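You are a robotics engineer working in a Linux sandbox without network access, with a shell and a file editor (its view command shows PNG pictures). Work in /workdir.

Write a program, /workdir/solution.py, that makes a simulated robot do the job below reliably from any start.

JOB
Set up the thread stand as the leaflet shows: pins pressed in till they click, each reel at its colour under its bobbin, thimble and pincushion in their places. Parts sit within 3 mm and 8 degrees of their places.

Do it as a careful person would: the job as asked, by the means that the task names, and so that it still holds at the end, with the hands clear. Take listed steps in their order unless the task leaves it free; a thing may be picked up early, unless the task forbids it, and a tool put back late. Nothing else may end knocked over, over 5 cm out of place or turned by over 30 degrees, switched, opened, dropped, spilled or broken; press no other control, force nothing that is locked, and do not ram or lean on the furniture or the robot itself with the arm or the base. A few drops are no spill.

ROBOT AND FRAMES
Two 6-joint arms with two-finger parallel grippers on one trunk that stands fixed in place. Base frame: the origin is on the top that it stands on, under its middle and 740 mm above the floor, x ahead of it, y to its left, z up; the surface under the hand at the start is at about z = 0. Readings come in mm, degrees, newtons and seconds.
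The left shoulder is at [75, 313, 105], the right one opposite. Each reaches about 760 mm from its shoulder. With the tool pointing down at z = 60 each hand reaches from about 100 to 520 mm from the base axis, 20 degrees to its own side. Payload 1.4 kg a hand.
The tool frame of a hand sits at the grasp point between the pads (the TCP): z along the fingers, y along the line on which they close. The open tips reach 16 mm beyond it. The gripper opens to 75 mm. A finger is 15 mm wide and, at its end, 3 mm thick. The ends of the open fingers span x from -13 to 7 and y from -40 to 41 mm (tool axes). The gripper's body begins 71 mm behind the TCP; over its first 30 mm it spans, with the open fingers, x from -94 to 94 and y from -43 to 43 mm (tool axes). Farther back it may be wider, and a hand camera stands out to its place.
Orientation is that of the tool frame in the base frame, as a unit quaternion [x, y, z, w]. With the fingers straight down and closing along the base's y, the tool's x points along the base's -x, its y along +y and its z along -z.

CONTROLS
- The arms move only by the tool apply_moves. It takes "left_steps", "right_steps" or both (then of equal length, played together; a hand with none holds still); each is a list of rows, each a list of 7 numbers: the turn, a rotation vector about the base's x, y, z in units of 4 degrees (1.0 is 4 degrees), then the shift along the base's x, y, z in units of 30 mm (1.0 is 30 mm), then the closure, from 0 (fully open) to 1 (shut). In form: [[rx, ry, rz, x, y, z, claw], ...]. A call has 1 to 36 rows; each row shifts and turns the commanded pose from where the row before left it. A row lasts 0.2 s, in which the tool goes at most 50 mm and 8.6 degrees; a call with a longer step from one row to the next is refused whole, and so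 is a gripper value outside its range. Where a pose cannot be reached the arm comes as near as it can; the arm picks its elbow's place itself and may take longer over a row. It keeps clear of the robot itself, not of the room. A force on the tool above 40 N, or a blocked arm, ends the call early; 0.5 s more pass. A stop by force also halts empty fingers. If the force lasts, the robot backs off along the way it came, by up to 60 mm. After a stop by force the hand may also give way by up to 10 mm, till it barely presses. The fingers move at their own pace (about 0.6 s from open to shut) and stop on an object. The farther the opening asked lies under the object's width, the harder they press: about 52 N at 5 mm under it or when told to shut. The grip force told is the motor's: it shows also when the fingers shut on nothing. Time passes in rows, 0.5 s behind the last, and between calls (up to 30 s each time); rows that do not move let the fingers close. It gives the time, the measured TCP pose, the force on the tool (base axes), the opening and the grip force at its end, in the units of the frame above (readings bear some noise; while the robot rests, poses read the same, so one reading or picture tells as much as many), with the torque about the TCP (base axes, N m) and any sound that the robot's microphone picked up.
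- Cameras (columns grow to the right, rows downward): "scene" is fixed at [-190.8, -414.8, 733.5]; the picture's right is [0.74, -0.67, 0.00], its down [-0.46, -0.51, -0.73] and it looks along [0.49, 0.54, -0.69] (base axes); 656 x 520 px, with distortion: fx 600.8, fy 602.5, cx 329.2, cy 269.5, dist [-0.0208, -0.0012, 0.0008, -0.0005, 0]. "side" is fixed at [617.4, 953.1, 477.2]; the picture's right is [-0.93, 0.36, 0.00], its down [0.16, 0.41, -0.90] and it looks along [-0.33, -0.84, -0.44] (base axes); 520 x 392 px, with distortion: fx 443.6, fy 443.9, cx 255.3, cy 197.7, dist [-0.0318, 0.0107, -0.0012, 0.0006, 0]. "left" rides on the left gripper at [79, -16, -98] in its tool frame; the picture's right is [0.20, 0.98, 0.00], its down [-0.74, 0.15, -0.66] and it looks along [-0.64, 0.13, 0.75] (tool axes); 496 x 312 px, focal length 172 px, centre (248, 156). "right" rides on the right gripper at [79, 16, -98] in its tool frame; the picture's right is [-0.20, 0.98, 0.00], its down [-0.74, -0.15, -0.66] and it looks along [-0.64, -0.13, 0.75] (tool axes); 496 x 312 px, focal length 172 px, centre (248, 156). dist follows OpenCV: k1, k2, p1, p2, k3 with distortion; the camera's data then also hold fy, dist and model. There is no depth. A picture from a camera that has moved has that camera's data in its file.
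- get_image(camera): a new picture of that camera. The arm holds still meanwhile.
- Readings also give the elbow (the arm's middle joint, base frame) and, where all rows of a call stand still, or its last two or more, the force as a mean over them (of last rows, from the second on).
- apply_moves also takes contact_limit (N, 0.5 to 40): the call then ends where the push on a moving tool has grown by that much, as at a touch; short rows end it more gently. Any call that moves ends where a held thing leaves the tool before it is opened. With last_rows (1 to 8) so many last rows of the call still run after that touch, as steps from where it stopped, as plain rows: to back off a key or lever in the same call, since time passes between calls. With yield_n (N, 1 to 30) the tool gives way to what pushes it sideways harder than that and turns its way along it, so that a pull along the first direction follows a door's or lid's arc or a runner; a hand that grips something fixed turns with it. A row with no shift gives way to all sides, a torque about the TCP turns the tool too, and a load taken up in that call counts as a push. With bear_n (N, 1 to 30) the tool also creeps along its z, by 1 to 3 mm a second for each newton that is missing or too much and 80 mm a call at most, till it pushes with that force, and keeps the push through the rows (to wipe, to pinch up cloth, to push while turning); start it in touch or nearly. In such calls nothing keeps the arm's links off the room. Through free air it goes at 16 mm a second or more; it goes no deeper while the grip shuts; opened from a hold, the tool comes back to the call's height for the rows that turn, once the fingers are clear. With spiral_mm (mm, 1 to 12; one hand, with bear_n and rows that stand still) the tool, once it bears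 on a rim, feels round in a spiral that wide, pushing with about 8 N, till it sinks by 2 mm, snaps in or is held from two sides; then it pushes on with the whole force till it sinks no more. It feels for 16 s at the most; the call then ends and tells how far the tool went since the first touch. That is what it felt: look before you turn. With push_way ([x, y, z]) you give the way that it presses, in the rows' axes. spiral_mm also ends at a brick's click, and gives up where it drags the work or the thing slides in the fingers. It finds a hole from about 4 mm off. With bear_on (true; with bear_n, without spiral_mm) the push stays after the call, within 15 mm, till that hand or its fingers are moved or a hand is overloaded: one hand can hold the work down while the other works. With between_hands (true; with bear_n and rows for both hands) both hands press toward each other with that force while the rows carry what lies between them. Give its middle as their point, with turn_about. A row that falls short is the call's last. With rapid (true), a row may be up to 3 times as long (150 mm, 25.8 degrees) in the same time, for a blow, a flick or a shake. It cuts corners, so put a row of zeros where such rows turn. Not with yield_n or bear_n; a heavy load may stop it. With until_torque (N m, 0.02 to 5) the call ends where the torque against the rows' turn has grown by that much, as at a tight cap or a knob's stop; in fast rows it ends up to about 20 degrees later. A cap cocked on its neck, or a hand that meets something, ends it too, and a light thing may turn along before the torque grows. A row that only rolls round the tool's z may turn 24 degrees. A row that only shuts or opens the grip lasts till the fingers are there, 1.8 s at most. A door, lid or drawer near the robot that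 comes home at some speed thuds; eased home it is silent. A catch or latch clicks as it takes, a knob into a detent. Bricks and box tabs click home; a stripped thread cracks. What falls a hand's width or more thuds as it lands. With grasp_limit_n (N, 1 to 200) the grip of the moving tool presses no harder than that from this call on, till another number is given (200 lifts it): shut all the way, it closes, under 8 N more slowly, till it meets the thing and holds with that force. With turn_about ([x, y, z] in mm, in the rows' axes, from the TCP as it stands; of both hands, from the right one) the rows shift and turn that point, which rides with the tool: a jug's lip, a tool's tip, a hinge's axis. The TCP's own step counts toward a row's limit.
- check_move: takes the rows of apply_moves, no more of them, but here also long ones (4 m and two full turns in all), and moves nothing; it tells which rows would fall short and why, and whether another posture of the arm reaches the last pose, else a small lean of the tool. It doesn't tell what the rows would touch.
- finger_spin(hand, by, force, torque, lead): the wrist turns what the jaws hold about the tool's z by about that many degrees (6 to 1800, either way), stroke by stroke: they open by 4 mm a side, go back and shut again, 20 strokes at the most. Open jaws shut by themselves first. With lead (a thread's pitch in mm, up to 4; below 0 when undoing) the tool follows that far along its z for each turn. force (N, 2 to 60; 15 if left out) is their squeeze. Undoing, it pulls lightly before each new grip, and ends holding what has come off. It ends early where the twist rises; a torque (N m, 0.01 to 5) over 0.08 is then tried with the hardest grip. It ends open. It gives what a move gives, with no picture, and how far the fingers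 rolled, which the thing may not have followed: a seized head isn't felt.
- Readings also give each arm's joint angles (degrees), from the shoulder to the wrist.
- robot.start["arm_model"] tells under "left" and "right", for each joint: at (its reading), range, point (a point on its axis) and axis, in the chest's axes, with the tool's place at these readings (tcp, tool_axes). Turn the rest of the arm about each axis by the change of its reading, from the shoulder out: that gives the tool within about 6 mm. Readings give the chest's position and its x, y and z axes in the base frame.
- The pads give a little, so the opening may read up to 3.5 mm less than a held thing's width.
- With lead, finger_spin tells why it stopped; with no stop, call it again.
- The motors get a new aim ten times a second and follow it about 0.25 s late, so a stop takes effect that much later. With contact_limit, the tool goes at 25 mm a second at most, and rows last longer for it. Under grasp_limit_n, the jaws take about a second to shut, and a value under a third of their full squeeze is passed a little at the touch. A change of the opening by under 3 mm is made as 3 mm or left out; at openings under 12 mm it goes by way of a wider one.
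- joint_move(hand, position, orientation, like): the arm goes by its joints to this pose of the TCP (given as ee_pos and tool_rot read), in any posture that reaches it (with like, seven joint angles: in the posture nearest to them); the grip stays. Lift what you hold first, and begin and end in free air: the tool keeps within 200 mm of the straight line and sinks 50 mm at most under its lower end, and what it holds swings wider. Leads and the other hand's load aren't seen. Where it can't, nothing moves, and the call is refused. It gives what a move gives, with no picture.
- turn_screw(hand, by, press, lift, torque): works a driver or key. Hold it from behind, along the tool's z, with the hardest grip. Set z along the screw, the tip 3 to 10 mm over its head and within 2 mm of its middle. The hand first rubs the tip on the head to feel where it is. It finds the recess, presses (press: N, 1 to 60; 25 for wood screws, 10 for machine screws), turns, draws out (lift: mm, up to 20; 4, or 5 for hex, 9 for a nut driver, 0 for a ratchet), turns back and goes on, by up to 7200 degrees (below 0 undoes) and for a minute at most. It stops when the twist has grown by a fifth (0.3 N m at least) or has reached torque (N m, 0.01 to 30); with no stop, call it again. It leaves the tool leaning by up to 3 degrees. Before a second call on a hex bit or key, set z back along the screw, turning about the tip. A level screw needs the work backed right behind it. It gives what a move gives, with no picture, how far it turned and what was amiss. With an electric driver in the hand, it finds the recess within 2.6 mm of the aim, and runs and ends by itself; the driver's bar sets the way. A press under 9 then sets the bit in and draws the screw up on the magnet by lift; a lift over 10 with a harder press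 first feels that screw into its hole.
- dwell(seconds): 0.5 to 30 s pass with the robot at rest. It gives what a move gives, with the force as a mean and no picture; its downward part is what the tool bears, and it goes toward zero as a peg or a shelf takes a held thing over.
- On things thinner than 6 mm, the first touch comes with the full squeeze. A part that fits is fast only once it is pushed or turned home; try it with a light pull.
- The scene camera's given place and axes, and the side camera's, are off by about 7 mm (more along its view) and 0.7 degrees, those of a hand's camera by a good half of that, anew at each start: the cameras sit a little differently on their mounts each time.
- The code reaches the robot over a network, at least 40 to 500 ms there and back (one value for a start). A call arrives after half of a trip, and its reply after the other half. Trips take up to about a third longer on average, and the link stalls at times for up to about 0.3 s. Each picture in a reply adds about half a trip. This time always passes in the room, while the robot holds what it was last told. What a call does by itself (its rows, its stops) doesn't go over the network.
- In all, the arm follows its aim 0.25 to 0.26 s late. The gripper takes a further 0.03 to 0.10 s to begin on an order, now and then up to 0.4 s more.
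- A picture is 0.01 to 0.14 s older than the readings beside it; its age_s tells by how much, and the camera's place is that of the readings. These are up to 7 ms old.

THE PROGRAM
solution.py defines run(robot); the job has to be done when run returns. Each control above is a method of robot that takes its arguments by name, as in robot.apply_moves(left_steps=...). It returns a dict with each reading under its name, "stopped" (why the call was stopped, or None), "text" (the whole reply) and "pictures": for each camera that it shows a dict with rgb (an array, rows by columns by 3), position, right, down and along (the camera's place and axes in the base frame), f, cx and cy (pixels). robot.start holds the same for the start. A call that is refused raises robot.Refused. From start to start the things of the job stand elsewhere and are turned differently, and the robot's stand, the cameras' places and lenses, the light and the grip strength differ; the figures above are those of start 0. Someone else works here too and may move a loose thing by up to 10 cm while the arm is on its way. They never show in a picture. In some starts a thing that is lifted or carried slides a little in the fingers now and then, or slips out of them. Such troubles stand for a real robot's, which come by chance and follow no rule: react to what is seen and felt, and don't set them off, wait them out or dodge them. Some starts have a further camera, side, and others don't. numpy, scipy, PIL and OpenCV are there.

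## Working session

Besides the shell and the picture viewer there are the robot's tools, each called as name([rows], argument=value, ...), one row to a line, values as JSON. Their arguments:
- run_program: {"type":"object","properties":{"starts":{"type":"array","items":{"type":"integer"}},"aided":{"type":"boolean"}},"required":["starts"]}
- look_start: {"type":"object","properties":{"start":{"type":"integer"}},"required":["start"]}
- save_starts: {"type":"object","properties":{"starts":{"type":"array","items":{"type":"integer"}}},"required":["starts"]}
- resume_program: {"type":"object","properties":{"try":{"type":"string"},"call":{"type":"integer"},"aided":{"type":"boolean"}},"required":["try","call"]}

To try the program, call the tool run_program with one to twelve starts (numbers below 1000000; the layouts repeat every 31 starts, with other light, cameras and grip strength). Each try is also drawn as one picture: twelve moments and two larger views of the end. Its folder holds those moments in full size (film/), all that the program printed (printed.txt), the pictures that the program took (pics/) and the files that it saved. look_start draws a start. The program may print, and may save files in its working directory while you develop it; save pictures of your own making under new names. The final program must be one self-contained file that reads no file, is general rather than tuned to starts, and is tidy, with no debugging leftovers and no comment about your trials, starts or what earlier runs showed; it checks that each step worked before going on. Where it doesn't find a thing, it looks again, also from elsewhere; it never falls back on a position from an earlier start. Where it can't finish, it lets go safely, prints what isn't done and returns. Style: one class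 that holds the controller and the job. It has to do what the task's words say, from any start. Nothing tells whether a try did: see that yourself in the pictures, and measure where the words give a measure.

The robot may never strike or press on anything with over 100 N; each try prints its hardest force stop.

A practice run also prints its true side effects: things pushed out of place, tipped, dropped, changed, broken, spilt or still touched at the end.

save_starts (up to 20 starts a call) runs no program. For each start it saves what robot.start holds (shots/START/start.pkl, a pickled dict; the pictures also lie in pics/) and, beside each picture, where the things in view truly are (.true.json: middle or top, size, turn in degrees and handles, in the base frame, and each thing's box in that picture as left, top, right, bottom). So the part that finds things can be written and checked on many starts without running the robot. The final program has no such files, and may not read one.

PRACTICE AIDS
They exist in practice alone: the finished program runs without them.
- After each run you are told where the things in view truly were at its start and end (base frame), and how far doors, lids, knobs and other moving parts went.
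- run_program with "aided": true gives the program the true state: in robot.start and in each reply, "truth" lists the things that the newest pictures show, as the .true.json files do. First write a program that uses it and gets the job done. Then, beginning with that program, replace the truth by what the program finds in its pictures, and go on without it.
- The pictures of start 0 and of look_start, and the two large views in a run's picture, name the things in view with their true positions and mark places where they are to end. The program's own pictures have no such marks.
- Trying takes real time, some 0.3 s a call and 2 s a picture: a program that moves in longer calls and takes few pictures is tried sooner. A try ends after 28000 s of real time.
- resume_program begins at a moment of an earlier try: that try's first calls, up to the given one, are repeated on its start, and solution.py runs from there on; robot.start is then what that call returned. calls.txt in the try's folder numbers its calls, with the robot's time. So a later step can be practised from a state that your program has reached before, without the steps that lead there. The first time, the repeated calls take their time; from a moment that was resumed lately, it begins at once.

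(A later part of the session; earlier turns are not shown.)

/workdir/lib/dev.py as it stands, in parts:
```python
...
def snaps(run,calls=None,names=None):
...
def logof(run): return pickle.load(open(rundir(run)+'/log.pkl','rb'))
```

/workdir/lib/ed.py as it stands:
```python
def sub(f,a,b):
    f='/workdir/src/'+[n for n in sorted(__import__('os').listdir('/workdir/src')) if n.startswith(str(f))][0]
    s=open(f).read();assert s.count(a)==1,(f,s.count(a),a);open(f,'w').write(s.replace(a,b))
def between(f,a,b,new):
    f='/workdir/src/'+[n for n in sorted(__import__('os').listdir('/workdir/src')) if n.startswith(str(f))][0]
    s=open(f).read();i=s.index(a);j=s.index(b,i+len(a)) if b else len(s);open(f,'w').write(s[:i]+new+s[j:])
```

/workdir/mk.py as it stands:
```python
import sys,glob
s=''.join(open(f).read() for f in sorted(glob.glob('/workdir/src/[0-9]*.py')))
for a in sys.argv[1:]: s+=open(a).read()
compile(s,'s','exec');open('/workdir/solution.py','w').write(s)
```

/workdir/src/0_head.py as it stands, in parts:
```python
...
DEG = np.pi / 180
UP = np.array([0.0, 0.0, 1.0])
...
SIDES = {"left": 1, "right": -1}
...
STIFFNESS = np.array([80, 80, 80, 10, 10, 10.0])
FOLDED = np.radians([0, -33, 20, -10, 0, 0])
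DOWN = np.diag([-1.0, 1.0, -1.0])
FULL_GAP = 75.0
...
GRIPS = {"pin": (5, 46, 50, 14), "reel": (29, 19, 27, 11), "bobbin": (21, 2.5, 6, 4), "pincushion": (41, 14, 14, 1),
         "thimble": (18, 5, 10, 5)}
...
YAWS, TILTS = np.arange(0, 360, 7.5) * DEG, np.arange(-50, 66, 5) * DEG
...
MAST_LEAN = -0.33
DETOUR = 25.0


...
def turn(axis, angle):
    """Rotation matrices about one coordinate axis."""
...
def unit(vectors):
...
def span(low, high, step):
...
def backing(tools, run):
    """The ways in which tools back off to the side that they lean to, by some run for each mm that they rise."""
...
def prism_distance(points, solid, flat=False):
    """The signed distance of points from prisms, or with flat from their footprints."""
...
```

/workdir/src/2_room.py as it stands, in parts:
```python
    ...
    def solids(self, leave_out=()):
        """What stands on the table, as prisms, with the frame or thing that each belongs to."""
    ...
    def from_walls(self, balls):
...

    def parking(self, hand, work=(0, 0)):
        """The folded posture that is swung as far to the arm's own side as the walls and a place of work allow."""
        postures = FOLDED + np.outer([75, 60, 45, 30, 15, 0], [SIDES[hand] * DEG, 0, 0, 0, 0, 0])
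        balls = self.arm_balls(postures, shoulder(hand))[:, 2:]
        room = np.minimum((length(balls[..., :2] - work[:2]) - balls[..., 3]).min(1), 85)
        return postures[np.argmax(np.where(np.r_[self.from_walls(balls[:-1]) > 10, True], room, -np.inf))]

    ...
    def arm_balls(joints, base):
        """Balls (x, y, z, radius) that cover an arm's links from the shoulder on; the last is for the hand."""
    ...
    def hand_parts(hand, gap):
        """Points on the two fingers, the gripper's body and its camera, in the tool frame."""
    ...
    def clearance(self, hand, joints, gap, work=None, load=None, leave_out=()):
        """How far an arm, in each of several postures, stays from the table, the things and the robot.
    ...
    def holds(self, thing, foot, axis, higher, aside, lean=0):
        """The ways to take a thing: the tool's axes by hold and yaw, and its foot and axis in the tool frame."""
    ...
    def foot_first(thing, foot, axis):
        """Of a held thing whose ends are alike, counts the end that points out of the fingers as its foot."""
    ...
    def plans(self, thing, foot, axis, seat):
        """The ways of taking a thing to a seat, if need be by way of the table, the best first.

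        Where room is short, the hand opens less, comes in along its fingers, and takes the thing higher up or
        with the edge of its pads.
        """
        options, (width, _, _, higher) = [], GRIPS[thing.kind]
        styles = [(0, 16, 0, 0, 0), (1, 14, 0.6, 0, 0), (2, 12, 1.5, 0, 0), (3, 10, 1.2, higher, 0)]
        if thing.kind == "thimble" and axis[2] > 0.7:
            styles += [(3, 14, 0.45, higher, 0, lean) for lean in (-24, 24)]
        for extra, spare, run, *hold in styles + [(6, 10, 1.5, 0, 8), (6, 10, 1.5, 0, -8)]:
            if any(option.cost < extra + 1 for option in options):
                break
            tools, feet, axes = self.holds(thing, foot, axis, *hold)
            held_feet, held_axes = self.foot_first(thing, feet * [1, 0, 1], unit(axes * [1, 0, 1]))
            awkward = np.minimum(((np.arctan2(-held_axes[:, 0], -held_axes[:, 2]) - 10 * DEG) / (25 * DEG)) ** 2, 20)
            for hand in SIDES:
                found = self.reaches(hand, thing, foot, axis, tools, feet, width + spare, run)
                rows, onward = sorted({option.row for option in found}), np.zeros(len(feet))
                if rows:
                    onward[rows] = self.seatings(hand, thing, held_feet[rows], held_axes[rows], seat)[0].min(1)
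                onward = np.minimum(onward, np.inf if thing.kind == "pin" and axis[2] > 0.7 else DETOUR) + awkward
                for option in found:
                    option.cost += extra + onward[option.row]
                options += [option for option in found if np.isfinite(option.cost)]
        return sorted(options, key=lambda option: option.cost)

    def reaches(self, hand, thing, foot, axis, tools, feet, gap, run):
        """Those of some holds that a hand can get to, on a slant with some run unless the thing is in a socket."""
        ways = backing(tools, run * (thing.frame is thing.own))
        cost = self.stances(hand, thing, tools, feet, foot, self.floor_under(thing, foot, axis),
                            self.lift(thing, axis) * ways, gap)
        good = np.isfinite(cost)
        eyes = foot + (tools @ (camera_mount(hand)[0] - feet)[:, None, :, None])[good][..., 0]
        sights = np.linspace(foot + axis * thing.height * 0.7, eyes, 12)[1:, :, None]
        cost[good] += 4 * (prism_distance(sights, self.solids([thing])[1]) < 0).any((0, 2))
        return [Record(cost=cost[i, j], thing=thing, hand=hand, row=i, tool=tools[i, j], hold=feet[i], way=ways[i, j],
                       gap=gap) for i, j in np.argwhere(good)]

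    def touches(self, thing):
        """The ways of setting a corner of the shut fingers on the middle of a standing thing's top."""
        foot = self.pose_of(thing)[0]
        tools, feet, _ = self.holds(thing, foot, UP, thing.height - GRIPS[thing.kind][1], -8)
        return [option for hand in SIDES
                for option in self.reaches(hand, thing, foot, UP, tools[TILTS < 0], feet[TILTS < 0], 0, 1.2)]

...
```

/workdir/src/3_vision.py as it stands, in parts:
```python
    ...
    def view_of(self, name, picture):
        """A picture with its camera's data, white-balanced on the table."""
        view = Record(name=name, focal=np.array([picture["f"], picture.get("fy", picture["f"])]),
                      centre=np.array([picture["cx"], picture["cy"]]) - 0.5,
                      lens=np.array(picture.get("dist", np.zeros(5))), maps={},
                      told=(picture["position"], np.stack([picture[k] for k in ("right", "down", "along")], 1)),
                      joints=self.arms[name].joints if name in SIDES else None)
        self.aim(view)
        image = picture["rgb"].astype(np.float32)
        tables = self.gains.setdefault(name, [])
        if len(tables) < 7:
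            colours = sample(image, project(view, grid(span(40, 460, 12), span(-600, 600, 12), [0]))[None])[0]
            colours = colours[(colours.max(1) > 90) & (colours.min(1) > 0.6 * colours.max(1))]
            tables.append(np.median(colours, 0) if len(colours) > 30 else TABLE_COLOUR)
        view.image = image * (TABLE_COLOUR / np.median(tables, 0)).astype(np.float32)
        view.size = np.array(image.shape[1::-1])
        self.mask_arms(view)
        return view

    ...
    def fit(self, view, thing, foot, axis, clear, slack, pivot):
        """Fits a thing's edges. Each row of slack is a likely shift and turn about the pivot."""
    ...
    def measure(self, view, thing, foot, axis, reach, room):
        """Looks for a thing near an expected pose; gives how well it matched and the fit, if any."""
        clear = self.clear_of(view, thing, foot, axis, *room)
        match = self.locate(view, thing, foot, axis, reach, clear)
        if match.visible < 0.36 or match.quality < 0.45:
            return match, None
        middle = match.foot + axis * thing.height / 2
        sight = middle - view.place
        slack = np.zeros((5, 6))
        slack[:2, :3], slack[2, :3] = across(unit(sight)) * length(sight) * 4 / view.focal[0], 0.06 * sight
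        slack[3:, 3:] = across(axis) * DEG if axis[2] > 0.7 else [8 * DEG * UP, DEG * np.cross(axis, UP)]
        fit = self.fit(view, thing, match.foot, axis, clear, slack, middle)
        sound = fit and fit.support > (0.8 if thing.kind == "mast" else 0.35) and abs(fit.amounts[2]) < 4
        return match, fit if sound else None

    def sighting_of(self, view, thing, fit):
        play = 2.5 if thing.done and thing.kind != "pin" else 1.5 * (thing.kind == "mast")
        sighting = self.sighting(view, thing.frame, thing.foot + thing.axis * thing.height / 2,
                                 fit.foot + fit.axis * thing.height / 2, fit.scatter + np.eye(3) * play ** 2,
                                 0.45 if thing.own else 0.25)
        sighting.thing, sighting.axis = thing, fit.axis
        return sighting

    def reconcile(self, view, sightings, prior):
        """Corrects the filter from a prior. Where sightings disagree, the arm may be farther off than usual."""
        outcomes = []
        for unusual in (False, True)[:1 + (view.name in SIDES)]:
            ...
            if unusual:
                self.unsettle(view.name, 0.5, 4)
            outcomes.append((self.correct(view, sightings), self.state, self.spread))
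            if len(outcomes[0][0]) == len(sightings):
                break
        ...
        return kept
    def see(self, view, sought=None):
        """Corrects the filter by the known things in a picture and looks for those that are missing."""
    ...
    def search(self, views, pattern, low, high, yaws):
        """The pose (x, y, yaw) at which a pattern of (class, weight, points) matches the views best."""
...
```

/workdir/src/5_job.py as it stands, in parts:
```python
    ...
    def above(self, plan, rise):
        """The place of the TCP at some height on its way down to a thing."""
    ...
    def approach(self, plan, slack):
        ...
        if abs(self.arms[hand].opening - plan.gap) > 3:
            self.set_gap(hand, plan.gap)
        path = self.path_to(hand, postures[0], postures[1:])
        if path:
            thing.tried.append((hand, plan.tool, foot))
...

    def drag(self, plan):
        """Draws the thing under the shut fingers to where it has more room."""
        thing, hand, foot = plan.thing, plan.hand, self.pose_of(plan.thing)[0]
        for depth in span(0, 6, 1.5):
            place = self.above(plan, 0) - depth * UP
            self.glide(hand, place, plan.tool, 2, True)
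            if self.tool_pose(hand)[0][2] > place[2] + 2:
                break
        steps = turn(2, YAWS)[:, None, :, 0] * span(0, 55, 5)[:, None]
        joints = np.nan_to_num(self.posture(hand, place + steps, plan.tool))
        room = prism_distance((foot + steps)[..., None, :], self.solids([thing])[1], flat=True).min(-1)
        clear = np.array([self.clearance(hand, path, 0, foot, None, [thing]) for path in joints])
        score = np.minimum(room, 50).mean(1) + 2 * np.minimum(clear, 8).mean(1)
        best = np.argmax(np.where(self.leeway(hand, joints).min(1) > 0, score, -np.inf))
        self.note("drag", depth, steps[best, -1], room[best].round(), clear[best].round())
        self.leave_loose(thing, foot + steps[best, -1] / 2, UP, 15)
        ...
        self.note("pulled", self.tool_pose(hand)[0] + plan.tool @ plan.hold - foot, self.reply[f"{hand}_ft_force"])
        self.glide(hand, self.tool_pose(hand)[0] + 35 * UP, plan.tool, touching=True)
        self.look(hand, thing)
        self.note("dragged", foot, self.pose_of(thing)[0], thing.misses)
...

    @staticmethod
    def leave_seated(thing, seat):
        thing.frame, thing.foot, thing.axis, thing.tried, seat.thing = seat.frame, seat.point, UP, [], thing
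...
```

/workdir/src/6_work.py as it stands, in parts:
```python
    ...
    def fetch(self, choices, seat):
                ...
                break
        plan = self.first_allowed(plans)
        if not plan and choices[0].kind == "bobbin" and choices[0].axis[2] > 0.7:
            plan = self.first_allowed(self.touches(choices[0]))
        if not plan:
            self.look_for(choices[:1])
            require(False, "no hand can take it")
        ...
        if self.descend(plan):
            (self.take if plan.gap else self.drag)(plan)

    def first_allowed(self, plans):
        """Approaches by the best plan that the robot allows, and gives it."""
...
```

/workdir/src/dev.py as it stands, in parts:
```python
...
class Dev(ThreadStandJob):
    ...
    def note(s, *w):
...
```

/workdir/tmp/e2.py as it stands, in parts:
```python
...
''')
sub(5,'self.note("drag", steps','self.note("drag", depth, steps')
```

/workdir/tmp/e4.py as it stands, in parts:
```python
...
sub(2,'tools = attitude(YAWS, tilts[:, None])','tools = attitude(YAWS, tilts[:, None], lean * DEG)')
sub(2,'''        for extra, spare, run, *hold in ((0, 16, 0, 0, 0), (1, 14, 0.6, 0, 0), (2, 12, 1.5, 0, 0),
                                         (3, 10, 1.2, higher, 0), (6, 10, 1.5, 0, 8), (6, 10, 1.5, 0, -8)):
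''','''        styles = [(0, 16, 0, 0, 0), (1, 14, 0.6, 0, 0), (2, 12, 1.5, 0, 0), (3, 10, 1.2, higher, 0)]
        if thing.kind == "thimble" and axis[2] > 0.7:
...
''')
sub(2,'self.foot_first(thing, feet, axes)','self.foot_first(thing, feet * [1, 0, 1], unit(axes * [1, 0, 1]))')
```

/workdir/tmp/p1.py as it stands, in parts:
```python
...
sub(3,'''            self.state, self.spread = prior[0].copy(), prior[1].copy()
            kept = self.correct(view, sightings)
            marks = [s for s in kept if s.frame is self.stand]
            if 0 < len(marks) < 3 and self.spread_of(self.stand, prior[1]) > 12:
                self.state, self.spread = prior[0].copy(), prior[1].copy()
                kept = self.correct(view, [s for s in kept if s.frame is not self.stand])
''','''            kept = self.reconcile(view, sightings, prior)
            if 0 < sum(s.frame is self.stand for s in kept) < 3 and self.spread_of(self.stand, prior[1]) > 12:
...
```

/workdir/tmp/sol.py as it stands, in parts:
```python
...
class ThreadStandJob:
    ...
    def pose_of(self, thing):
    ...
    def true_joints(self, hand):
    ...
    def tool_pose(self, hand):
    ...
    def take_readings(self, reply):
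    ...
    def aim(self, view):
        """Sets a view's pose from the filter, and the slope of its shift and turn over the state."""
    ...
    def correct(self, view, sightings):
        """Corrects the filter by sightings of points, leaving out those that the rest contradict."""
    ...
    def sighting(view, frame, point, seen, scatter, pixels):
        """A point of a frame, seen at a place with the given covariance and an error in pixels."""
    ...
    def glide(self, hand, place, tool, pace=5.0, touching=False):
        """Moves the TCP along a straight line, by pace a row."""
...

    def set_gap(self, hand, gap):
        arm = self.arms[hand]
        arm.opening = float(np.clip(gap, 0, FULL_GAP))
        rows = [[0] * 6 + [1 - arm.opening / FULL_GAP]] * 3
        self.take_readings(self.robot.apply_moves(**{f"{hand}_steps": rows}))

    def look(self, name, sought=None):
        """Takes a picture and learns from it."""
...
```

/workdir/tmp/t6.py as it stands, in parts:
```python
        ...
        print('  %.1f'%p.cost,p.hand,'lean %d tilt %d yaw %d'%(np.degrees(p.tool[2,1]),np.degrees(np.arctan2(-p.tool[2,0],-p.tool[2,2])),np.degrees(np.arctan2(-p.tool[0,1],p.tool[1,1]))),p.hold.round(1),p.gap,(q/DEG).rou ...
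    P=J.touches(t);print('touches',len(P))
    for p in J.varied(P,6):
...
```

run_program(starts=[82,87,71])

```text
start 82: the program ran to its end; ended at 298 s after 223 calls; force stops 1, the hardest at 40 N; side effects: none; picture: runs/025_start82/film.png
truly, at the start (base frame, mm): thread stand middle [268.0, 199.0, 24.0], turned 174.0 degrees; red cotton reel middle [282.0, 445.0, 21.0], turned -30.0 degrees; red wound bobbin middle [-11.0, -83.0, 6.0], turned 128.0 degrees; yellow cotton reel middle [357.0, 567.0, 21.0], turned 112.0 degrees; yellow wound bobbin middle [217.0, -110.0, 6.0], turned 19.0 degrees; green cotton reel middle [417.0, 596.0, 21.0], turned 144.0 degrees; green wound bobbin middle [-16.0, 72.0, 6.0], turned 15.0 degrees; blue cotton reel middle [331.0, 371.0, 21.0], turned -60.0 degrees; blue wound bobbin middle [119.0, 84.0, 6.0], turned 2.0 degrees; purple cotton reel middle [394.0, 354.0, 21.0], turned 121.0 degrees; purple wound bobbin middle [43.0, 124.0, 6.0], turned 180.0 degrees; pink cotton reel middle [209.0, 668.0, 21.0], turned -102.0 degrees; pink wound bobbin middle [258.0, 7.0, 6.0], turned -110.0 degrees; steel thimble middle [121.0, 365.0, 11.0], turned 73.0 degrees; red pincushion middle [59.0, 538.0, 19.0], turned -114.0 degrees; brass reel pin middle [365.0, 24.0, 48.0], turned -95.0 degrees
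truly, at the end (base frame, mm): thread stand middle [268.0, 199.0, 24.0], turned 174.0 degrees; red cotton reel middle [282.0, 445.0, 21.0], turned -30.0 degrees; red wound bobbin middle [-11.0, -83.0, 6.0], turned 128.0 degrees; yellow cotton reel middle [357.0, 567.0, 21.0], turned 112.0 degrees; yellow wound bobbin middle [217.0, -110.0, 6.0], turned 19.0 degrees; green cotton reel middle [417.0, 596.0, 21.0], turned 144.0 degrees; green wound bobbin middle [-16.0, 72.0, 6.0], turned 15.0 degrees; blue cotton reel middle [331.0, 371.0, 21.0], turned -60.0 degrees; blue wound bobbin middle [119.0, 84.0, 6.0], turned 2.0 degrees; purple cotton reel middle [394.0, 354.0, 21.0], turned 121.0 degrees; purple wound bobbin middle [43.0, 124.0, 6.0], turned 180.0 degrees; pink cotton reel middle [209.0, 668.0, 21.0], turned -102.0 degrees; pink wound bobbin middle [258.0, 7.0, 6.0], turned -110.0 degrees; steel thimble middle [194.0, 290.0, 8.0], turned -86.0 degrees; red pincushion middle [59.0, 538.0, 19.0], turned -114.0 degrees; brass reel pin middle [365.0, 24.0, 48.0], turned -95.0 degrees
the thimble [122. 368.   0.] tries 4 held False no hand can take it

start 87: the program ran to its end; ended at 414 s after 197 calls; force stops 0; side effects: none; picture: runs/025_start87/film.png
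truly, at the start (base frame, mm): thread stand middle [312.0, 190.0, 24.0], turned 150.0 degrees; red cotton reel middle [349.0, 470.0, 21.0], turned -118.0 degrees; red wound bobbin middle [129.0, -157.0, 6.0], turned -20.0 degrees; yellow cotton reel middle [297.0, 485.0, 21.0], turned -99.0 degrees; yellow wound bobbin middle [273.0, -236.0, 6.0], turned -85.0 degrees; green cotton reel middle [444.0, 522.0, 21.0], turned 96.0 degrees; green wound bobbin middle [127.0, 63.0, 6.0], turned -71.0 degrees; blue cotton reel middle [195.0, 361.0, 21.0], turned -172.0 degrees; blue wound bobbin middle [266.0, -29.0, 6.0], turned 37.0 degrees; purple cotton reel middle [403.0, 412.0, 21.0], turned -131.0 degrees; purple wound bobbin middle [202.0, -29.0, 6.0], turned -160.0 degrees; pink cotton reel middle [274.0, 609.0, 21.0], turned -6.0 degrees; pink wound bobbin middle [286.0, 19.0, 6.0], turned -134.0 degrees; steel thimble middle [127.0, 255.0, 11.0], turned -95.0 degrees; red pincushion middle [234.0, 480.0, 19.0], turned -56.0 degrees; brass reel pin middle [384.0, -54.0, 48.0], turned -77.0 degrees
truly, at the end (base frame, mm): thread stand middle [312.0, 190.0, 24.0], turned 150.0 degrees; red cotton reel middle [349.0, 470.0, 21.0], turned -118.0 degrees; yellow cotton reel middle [297.0, 485.0, 21.0], turned -99.0 degrees; yellow wound bobbin middle [273.0, -236.0, 6.0], turned -85.0 degrees; green cotton reel middle [444.0, 522.0, 21.0], turned 96.0 degrees; blue cotton reel middle [195.0, 361.0, 21.0], turned -172.0 degrees; blue wound bobbin middle [266.0, -29.0, 6.0], turned 37.0 degrees; purple cotton reel middle [403.0, 412.0, 21.0], turned -131.0 degrees; purple wound bobbin middle [202.0, -29.0, 6.0], turned -160.0 degrees; pink cotton reel middle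 [274.0, 609.0, 21.0], turned -6.0 degrees; pink wound bobbin middle [286.0, 19.0, 6.0], turned -134.0 degrees; steel thimble middle [127.0, 255.0, 11.0], turned -95.0 degrees; red pincushion middle [234.0, 480.0, 19.0], turned -56.0 degrees; brass reel pin middle [384.0, -54.0, 48.0], turned -77.0 degrees; brass reel pin middle [395.0, -102.0, 48.0], turned -77.0 degrees; brass reel pin middle [407.0, -151.0, 48.0], turned -77.0 degrees
the thimble [128. 252.   0.] tries 4 held False the fingers do not get to it

start 71: the program ran to its end; ended at 272 s after 171 calls; force stops 0; side effects: none; picture: runs/025_start71/film.png
truly, at the start (base frame, mm): thread stand middle [229.0, -66.0, 24.0], turned 179.0 degrees; red cotton reel middle [308.0, 74.0, 21.0], turned -59.0 degrees; red wound bobbin middle [111.0, -419.0, 6.0], turned 84.0 degrees; yellow cotton reel middle [337.0, 190.0, 21.0], turned -118.0 degrees; yellow wound bobbin middle [231.0, -464.0, 6.0], turned -56.0 degrees; green cotton reel middle [345.0, 286.0, 21.0], turned -83.0 degrees; green wound bobbin middle [111.0, -232.0, 6.0], turned 1.0 degrees; blue cotton reel middle [153.0, 106.0, 21.0], turned 151.0 degrees; blue wound bobbin middle [232.0, -406.0, 6.0], turned 157.0 degrees; purple cotton reel middle [218.0, 153.0, 21.0], turned 34.0 degrees; purple wound bobbin middle [158.0, -426.0, 6.0], turned -160.0 degrees; pink cotton reel middle [247.0, 280.0, 21.0], turned -80.0 degrees; pink wound bobbin middle [305.0, -190.0, 6.0], turned -113.0 degrees; steel thimble middle [68.0, 66.0, 11.0], turned -150.0 degrees; red pincushion middle [166.0, 224.0, 19.0], turned -78.0 degrees; brass reel pin middle [415.0, -332.0, 48.0], turned -102.0 degrees
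truly, at the end (base frame, mm): thread stand middle [229.0, -66.0, 24.0], turned 179.0 degrees; red cotton reel middle [308.0, 74.0, 21.0], turned -59.0 degrees; red wound bobbin middle [111.0, -419.0, 6.0], turned 84.0 degrees; yellow cotton reel middle [337.0, 190.0, 21.0], turned -118.0 degrees; yellow wound bobbin middle [231.0, -464.0, 6.0], turned -56.0 degrees; green cotton reel middle [345.0, 286.0, 21.0], turned -83.0 degrees; green wound bobbin middle [354.0, -249.0, 6.0], turned -105.0 degrees; blue cotton reel middle [153.0, 106.0, 21.0], turned 151.0 degrees; blue wound bobbin middle [232.0, -406.0, 6.0], turned 157.0 degrees; purple cotton reel middle [218.0, 153.0, 21.0], turned 34.0 degrees; purple wound bobbin middle [158.0, -426.0, 6.0], turned -160.0 degrees; pink cotton reel middle [247.0, 280.0, 21.0], turned -80.0 degrees; pink wound bobbin middle [305.0, -190.0, 6.0], turned -113.0 degrees; steel thimble middle [68.0, 66.0, 11.0], turned -150.0 degrees; red pincushion middle [166.0, 224.0, 19.0], turned -78.0 degrees; brass reel pin middle [415.0, -332.0, 48.0], turned -102.0 degrees
green bobbin [ 111. -231.   -0.] tries 1 held True None
  aside None [ 355. -246.    0.]
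```

```bash
cd /workdir && for s in 82 87 71; do echo == $s; cut -c1-150 runs/025_start$s/notes.txt | grep -v -e barred -e stance -e placed | head -20; grep -c barred runs/025_start$s/notes.txt; done
```

```text
== 82
#89 plan the thimble 9.33 left [-0.5  -0.35 -0.79] [0.37 0.26 1.  ] 32 [122.5 367.9   0. ] [0. 0. 1.]
#93 take 23.00 0 [-0.49  0.98  0.67]
#95 take 0 0 [ -5.79  -3.23 -16.02]
#95 TROUBLE the fingers do not get to it None 
#158 plan the thimble 17.86 left [-0.31 -0.47 -0.83] [0.25 0.37 1.  ] 32 [122.33 367.82   0.  ] [0. 0. 1.]
#163 take 23.00 0 [-0.28  0.29 -0.08]
#166 take 0 0 [-0.17  1.06 -0.77]
#167 shut 0.00
#167 TROUBLE the fingers missed it stopped in row 1 (left hand): the force on the tool passed its limit at 40 N (the readings are from after the stop)
#169 MORE the left arm fell short
#219 plan the thimble 15.19 left [-0.17 -0.4  -0.9 ] [0.18 0.41 1.  ] 32 [122.61 367.49   0.  ] [0. 0. 1.]
#223 TROUBLE no hand can take it None 
#223 real 183.19 cpu 69.59 MB 221
91
== 87
#93 plan the thimble 12.88 right [-0.47  0.61 -0.64] [ 0.73 -0.95  1.  ] 28 [128.44 252.21   0.  ] [0. 0. 1.]
#97 take 23.00 0 [3.68 5.11 9.55]
#97 TROUBLE the fingers do not get to it None 
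#127 plan the thimble 7.28 right [ 0.23  0.67 -0.7 ] [-0.15 -0.43  1.  ] 32 [129.08 252.25   0.  ] [0. 0. 1.]
#130 take 23.00 0 [  1.02  13.52 -25.99]
#130 TROUBLE the fingers do not get to it None 
#146 plan the thimble 20.35 right [-0.47  0.61 -0.64] [ 0.73 -0.95  1.  ] 28 [128.36 252.32   0.  ] [0. 0. 1.]
#155 take 23.00 0 [ 0.15  4.72 10.02]
#155 TROUBLE the fingers do not get to it None 
#191 plan the thimble 28.38 right [-0.47  0.61 -0.64] [ 0.73 -0.95  1.  ] 28 [128.62 252.31   0.  ] [0. 0. 1.]
#196 take 23.00 0 [-1.96  3.51  8.59]
#196 TROUBLE the fingers do not get to it None 
#197 real 256.16 cpu 116.51 MB 220
48
== 71
#149 plan green bobbin 8.98 right [-0.57  0.   -0.82] [0.6 0.  1. ] 35 [ 111.39 -230.79   -0.  ] [0. 0. 1.]
#153 take 15.50 0 [-0.17 -0.16 -0.23]
#155 take 0 0 [-0.23  0.07 -0.69]
#156 shut 18.90
#158 load [ 0.22 -0.3   0.73 -0.    0.24  0.04] 0.67199296
#162 load [ 0.32 -0.34  0.75 -0.09  0.22  0.04] 0.8531599
#171 real 138.58 cpu 32.70 MB 221
46
```

```bash
cd /workdir && cat > tmp/c.py <<'EOF'
import sys;sys.path[:0]=['/workdir/lib']
from dev import *
log,st=logof(sys.argv[1]);a,b=map(int,sys.argv[2:4])
for n,name,k,r in log:
    if a<=n<=b and name!='get_image':
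        h='left' if 'left_steps' in k or k.get('hand')=='left' else 'right'
        m=re.search(r'(fall short|as the arm can).{0,110}',r['text'])
        print(n,name[:5],h[0],len(k.get(h+'_steps',[])),*([r[h+'_ee_pos'],r[h+'_ft_force'],r[h+'_finger_gap'],r.get('heard','')] if h+'_ee_pos' in r else []),str(r.get('stopped') or '')[:90],m[0] if m else '')
EOF
python tmp/c.py 025_82 88 97; python tmp/c.py 025_82 157 170; python tmp/c.py 025_87 126 131;  python tmp/v.py 025_82 93,95,159,163,166 100,0,400,230 2.1
```

```text
88 check l 23  
89 apply l 32 [133.5, 386.6, 71.6] [-1.0, -0.2, 0.6] 32.0   
91 apply l 6 [122.0, 379.8, 50.0] [0.4, -0.3, 0.2] 32.0   
92 apply l 2 [122.1, 380.3, 48.9] [0.9, 0.3, -0.1] 32.0   
94 apply l 5 [118.7, 378.4, 42.7] [-0.1, 0.5, 1.2] 32.0   as the arm can: row 3 (row 3: the arm would meet the robot's body; short by 5.0 mm and 0.0 degrees)
96 joint l 0 [118.6, 378.5, 42.8] [0.9, -0.4, -0.2] 32.0   
97 apply l 5 [126.6, 385.2, 60.4] [0.1, -0.2, -0.9] 32.0   
157 check l 16  
158 apply l 9 [121.9, 393.0, 73.3] [-0.2, -1.2, -1.6] 32.0   
160 apply l 6 [114.8, 383.1, 50.4] [-0.4, 0.2, 2.0] 32.0   
161 apply l 2 [116.0, 381.8, 48.7] [-0.8, 0.2, 1.2] 32.0   
162 apply l 2 [116.8, 382.3, 49.6] [0.6, 0.3, -0.2] 32.0   
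164 apply l 6 [109.0, 373.1, 28.2] [-1.1, 0.1, 1.3] 32.0   
165 apply l 2 [110.8, 373.2, 27.3] [0.9, 0.6, -0.4] 32.0   
167 apply l 3 [107.9, 370.8, 33.1] [0.0, -0.3, -0.1] 0.0  stopped in row 1 (left hand): the force on the tool passed its limit at 40 N (the readings 
168 apply l 3 [108.0, 370.8, 33.1] [1.1, -0.1, 0.0] 16.0   
169 apply l 9 [108.0, 370.8, 33.2] [0.6, -0.4, 0.2] 16.0   as the arm can: row 1 (row 1: the arm would meet the robot's body; short by 13.0 mm and 1.0 degrees)
170 apply l 3 [108.0, 370.8, 33.1] [-0.6, -0.1, -0.3] 32.0   
126 apply r 36 [381.9, -126.8, 234.3] [-1.0, 0.6, -0.4] 31.7   
127 apply r 32 [117.8, 236.9, 82.9] [0.0, -1.7, 1.0] 31.7   
129 apply r 6 [117.9, 237.0, 82.2] [-0.2, -0.5, -0.1] 31.7   as the arm can: row 1 (row 1: the arm would meet the other arm; short by 4.0 mm and 0.0 degrees)
131 apply l 13 [149.7, 451.5, 266.6] [0.2, -0.7, -0.8] 31.5   
```

View /workdir/tmp/a.png

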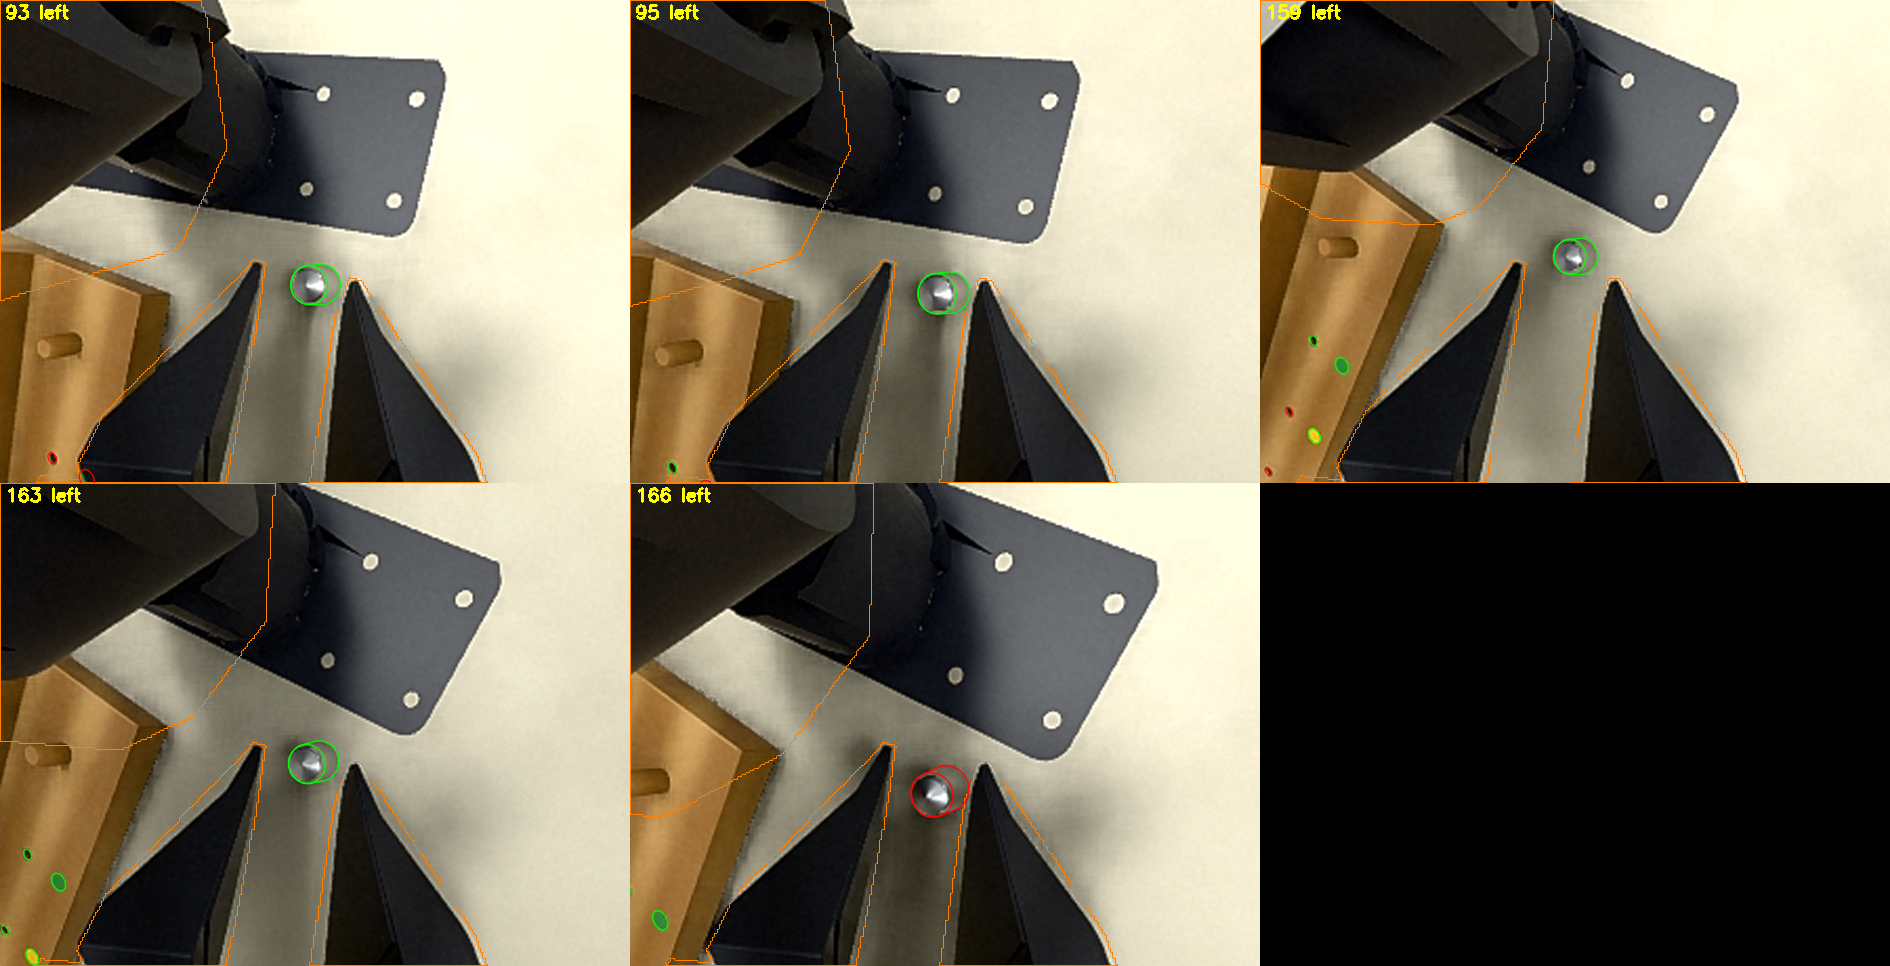

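```bash
cd /workdir && python tmp/c.py 025_87 93 98; python - <<'EOF'
import sys;sys.path[:0]=['/workdir/lib']
from dev import *
for J,name,pic in snaps('025_87',[94,97,155,196]):
    v=J.look(name);p,R=J.tool_pose('right');ow,so=J.solids();S=so[[o is J.stand for o in ow]]
    print(J.n,J.state[J.stand.slot]/[1,1,DEG],p,(J.true_joints('right')/DEG).round(),((J.arms['right'].command-J.arms['right'].joints)/DEG).round(1))
    for k,P in enumerate(J.hand_parts('right',28)):
        W=p+P@R.T;d=prism_distance(W[:,None],S).min(1);e=prism_distance(W[:,None],so).min(1);print('  ',k,d.min().round(1),P[d.argmin()].round(),W[d.argmin()].round(),e.min().round(1),W[:,2].min().round(1))
EOF
```

```text
93 apply r 31 [164.6, 213.9, 71.7] [-0.4, -1.8, 0.6] 27.7   
95 apply r 7 [140.8, 234.9, 57.3] [0.3, -0.6, 0.7] 27.7   
96 apply r 2 [141.9, 236.3, 57.3] [-0.1, -0.2, -0.3] 27.7   
98 apply r 5 [141.3, 235.8, 68.9] [0.7, -0.6, -1.2] 27.7   
94 [316.37 188.96 149.92] [172.59 204.06  64.31] [ 70.  37. -11. -58.  40.  46.] [ 0.2  0.9 -1.  -0.   0.7  0.7]
   0 6.8 [ 7. 14. 10.] [160. 198.  52.] 6.8 48.5
   1 0.6 [  7. -14.  16.] [179. 219.  49.] 0.6 48.6
   2 55.3 [  2.  -8. -62.] [208. 170. 103.] 55.3 103.0
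   3 43.3 [ 92.   7. -93.] [246.  96.  55.] 43.3 54.8
97 [316.37 188.95 149.92] [146.15 220.07  39.1 ] [ 73.  41. -12. -62.  39.  43.] [ 0.2  1.  -0.8  0.2 -0.4  0.6]
   0 14.2 [  7.  16. -26.] [149. 192.  51.] 14.2 23.6
   1 -0.1 [  7. -26. -20.] [179. 220.  46.] -0.1 23.0
   2 29.1 [  2. -48. -62.] [214. 212.  77.] 29.1 77.1
   3 37.2 [  75.    3. -109.] [224. 115.  54.] 37.2 30.2
155 [316.12 188.93 149.91] [149.21 220.53  38.62] [ 73.  41. -10. -64.  38.  42.] [ 0.2 -1.  -0.   0.2 -0.3 -0.4]
   0 11.4 [  7.  16. -26.] [151. 192.  51.] 11.4 23.1
   1 -1.9 [  7. -26. -20.] [182. 220.  46.] -1.9 22.6
   2 29.1 [  2. -48. -62.] [217. 211.  77.] 29.1 77.1
   3 37.1 [  75.    3. -109.] [226. 114.  54.] 37.1 30.1
196 [316.35 188.92 149.92] [151.55 221.73  40.06] [ 72.  41. -11. -63.  38.  41.] [-0.2  0.8 -0.4 -0.3  0.1 -0.6]
   0 10.3 [  7.  16. -26.] [153. 193.  52.] 10.3 24.8
   1 -0.9 [  7. -26. -20.] [184. 221.  47.] -0.9 23.7
   2 29.7 [  2. -48. -62.] [220. 212.  78.] 29.7 77.7
   3 37.5 [  75.    3. -109.] [226. 114.  55.] 37.5 31.8
```

```bash
cd /workdir && python tmp/v.py 025_87 94,97,128,155 0,0,496,312 1.9
```

```text
(no output)
```

View /workdir/tmp/a.png

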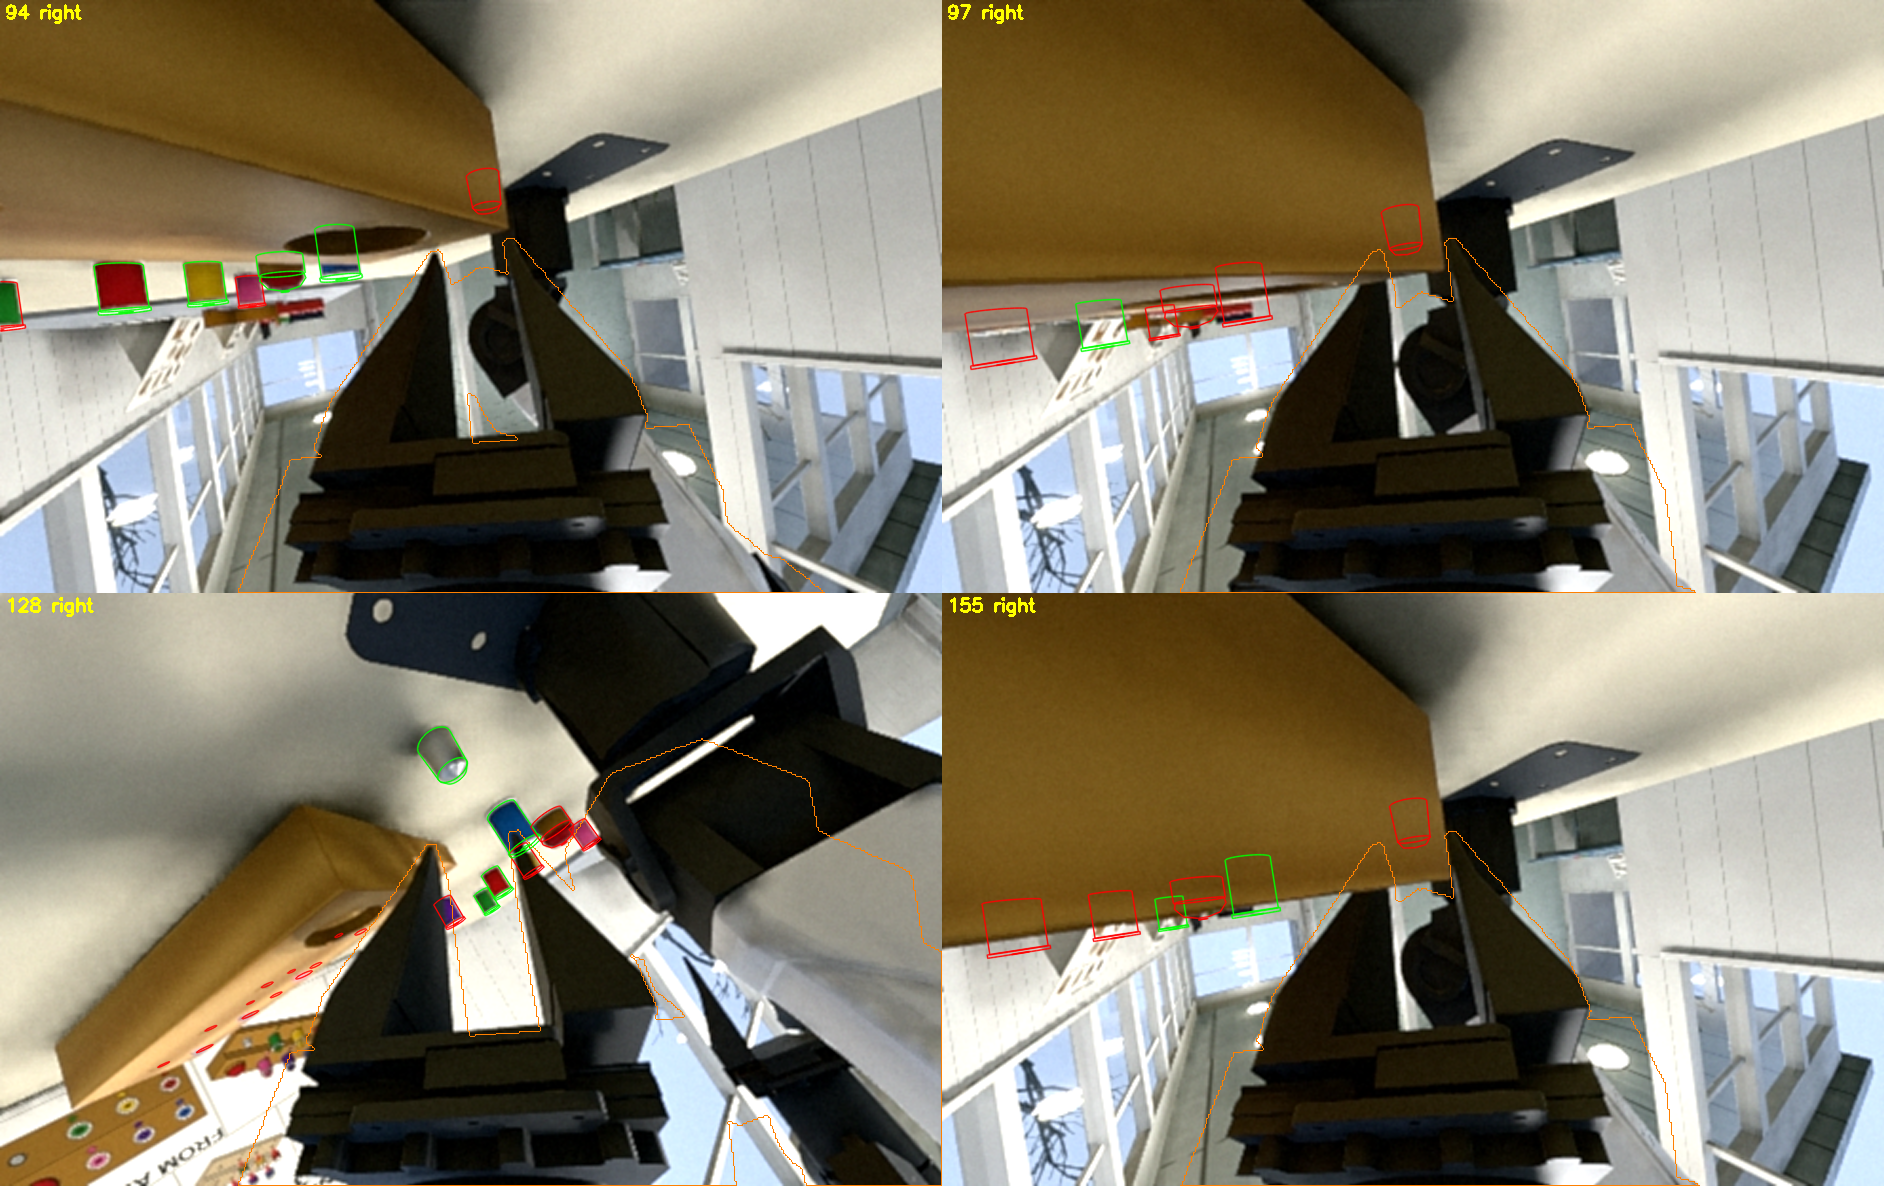

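```bash
cd /workdir && cat > tmp/e7.py <<'EOF'
from ed import *
sub(0,'FOLDED = np.radians([0, -33, 20, -10, 0, 0])\n','FOLDED, RAISED = np.radians([[0, -33, 20, -10, 0, 0], [0, -4, -4, -12, 0, 0]])\n')
between(2,'    def parking(','        balls = self.arm_balls(postures','''    def parking(self, hand, work=(0, 0)):
        """The resting posture that is swung as far to the arm's own side as the walls and a place of work allow."""
        swings = np.outer([75, 60, 45, 30, 15, 0], [SIDES[hand] * DEG, 0, 0, 0, 0, 0])
        postures = np.r_[FOLDED + swings, RAISED + swings]
''')
sub(2,'np.where(np.r_[self.from_walls(balls[:-1]) > 10, True], room, -np.inf)','np.where((self.from_walls(balls) > 10) | (postures == FOLDED).all(1), room, -np.inf)')
between(2,'        styles = [(0, 16','            if any(option.cost < extra','''        for extra, spare, run, *hold in ((0, 16, 0, 0, 0), (1, 14, 0.6, 0, 0), (2, 12, 1.5, 0, 0),
                                         (3, 10, 1.2, higher, 0), (6, 10, 1.5, 0, 8), (6, 10, 1.5, 0, -8)):
''')
sub(2,'self.foot_first(thing, feet * [1, 0, 1], unit(axes * [1, 0, 1]))','self.foot_first(thing, feet, axes)')
sub(2,'gap=gap) for i, j','gap=gap, drags=False) for i, j')
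between(2,'    def touches(','    @staticmethod\n    def varied','''    def drags(self, thing):
        """The ways of sliding a cramped thing out: a bobbin under the shut fingers, a thimble between leaning ones."""
        (foot, axis), (width, height, _, higher), options = self.pose_of(thing), GRIPS[thing.kind], []
        styles = {"bobbin": [(0, 1.2, thing.height - height, -8, 0)],
                  "thimble": [(width + 14, 0.45, higher, 0, lean) for lean in (-24, -12, 12, 24)]}
        for (gap, run, *hold), hand in itertools.product(styles.get(thing.kind, []) * bool(axis[2] > 0.7), SIDES):
            tools, feet, _ = self.holds(thing, foot, axis, *hold)
            rows = (TILTS < 0) | (gap > 0)
            options += self.reaches(hand, thing, foot, axis, tools[rows], feet[rows], gap, run)
        for option in options:
            option.cost, option.drags = option.cost + DRAG_COST, True
        return options

''')
sub(0,'DETOUR = 25.0\n','DETOUR, DRAG_COST = 25.0, 7.0\n')
between(6,'        plan = self.first_allowed(plans)','        if not plan:\n            self.look_for','''        if not any(plan.cost < DRAG_COST for plan in plans):
            plans += self.drags(choices[0])
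        plan = self.first_allowed(plans)
''')
sub(6,'(self.take if plan.gap else self.drag)(plan)','(self.drag if plan.drags else self.take)(plan)')
between(5,'    def drag(self','        steps = turn(2, YAWS)','''    def drag(self, plan):
        """Takes a light hold of the thing at the fingers and slides it to where it has more room."""
        thing, hand, foot = plan.thing, plan.hand, self.pose_of(plan.thing)[0]
        place = self.above(plan, 0)
        if plan.gap:
            self.set_gap(hand, 0, 4)
            self.note("soft", self.arms[hand].gap, self.tool_pose(hand)[0] - place)
        else:
            for place in place - span(0, 6, 1.5)[:, None] * UP:
                self.glide(hand, place, plan.tool, 2, True)
                if self.tool_pose(hand)[0][2] > place[2] + 2:
                    break
''')
sub(5,'self.clearance(hand, path, 0, foot, None, [thing])','self.clearance(hand, path, plan.gap, foot, None, [thing])')
sub(5,'self.note("drag", depth, steps','self.note("drag", steps')
sub(5,'''        self.glide(hand, self.tool_pose(hand)[0] + 35 * UP, plan.tool, touching=True)
''','''        self.set_gap(hand, plan.gap)
        self.glide(hand, self.tool_pose(hand)[0] + 35 * backing(plan.tool, 0.45), plan.tool, touching=True)
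''')
sub(4,'''    def set_gap(self, hand, gap):
''','''    def set_gap(self, hand, gap, squeeze=200):
''')
sub(4,'''        rows = [[0] * 6 + [1 - arm.opening / FULL_GAP]] * 3
        self.take_readings(self.robot.apply_moves(**{f"{hand}_steps": rows}))''','''        rows = [[0] * 6 + [1 - arm.opening / FULL_GAP]] * 3
        self.take_readings(self.robot.apply_moves(**{f"{hand}_steps": rows}, grasp_limit_n=squeeze))''')
sub(3,'''        return match, fit if sound else None
''','''        if sound:
            fit.worth = match.quality * match.visible
        return match, fit if sound else None
''')
sub(3,'sighting.thing, sighting.axis = thing, fit.axis','sighting.thing, sighting.axis, sighting.worth = thing, fit.axis, fit.worth')
between(3,'            outcomes.append((self.correct(','        self.aim(view)\n        return kept\n\n    def see(','''            kept = self.correct(view, sightings)
            outcomes.append((sum(sighting.worth for sighting in kept) - 0.5 * unusual, kept, self.state, self.spread))
            if len(kept) == len(sightings):
                break
        _, kept, self.state, self.spread = max(outcomes, key=lambda outcome: outcome[0])
''')
EOF
PYTHONPATH=lib python tmp/e7.py; sed -i 's/P=J.touches(t)/P=J.drags(t)/' tmp/t6.py;  python tmp/t6.py 20:thimble 25:thimble | cut -c1-150 | awk '/touches/{t=1} /^[0-9]/{t=0;print} t'; python mk.py src/dev.py tmp/x_tight.py
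```

```text
20:thimble [121. 365.   0.] 250 7
touches 340
  7.4 left lean -23 tilt -5 yaw 0 [-5.   6.2 24.9] 32 [ 50.  -7.  51. -22. -11. -53.] [9.16]
  8.0 left lean -11 tilt -25 yaw 0 [-13.8   3.5  26.1] 32 [ 30.   1.  49. -22.   3. -32.] [7.72]
  8.2 left lean -23 tilt 0 yaw 14 [-3.   5.9 24.3] 32 [ 61. -12.  54. -24. -16. -49.] [7.75]
  9.5 left lean -23 tilt -5 yaw -22 [-5.   6.2 24.9] 32 [ 38.  -7.  51. -21.  -7. -63.] [6.42]
  9.5 left lean -11 tilt -35 yaw -14 [-17.6   3.5  24.4] 32 [ 16.   8.  48. -21.   9. -32.] [6.47]
  10.3 left lean 23 tilt 0 yaw 82 [-3.  -5.9 24.3] 32 [ 35. -11.  54. -24.  16.  50.] [5.78]
25:thimble [127. 255.   0.] 15 6
touches 89
  9.2 right lean 11 tilt 35 yaw 67 [11.6 -3.5 24.4] 32 [ 81.  43. -15. -64.   2. -18.] [6.36]
  10.1 right lean 23 tilt 25 yaw 45 [ 7.1 -6.7 24.7] 32 [ 79.  43. -16. -61.   4. -41.] [5.81]
  11.6 right lean 23 tilt 55 yaw 52 [14.7 -6.4 19.2] 32 [  85.   32.   17. -107.  -14.  -37.] [4.88]
  13.2 right lean 23 tilt 29 yaw 22 [ 9.  -6.7 24. ] 32 [ 84.  40.  -9. -65. -16. -63.] [4.15]
  12.0 right lean 11 tilt 50 yaw 59 [15.1 -3.4 21.1] 32 [ 85.  34.   7. -91. -12. -25.] [4.6]
  14.5 right lean -11 tilt 50 yaw 112 [15.1  3.4 21.1] 32 [ 80.  35.   6. -89.  17.  30.] [3.41]
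```

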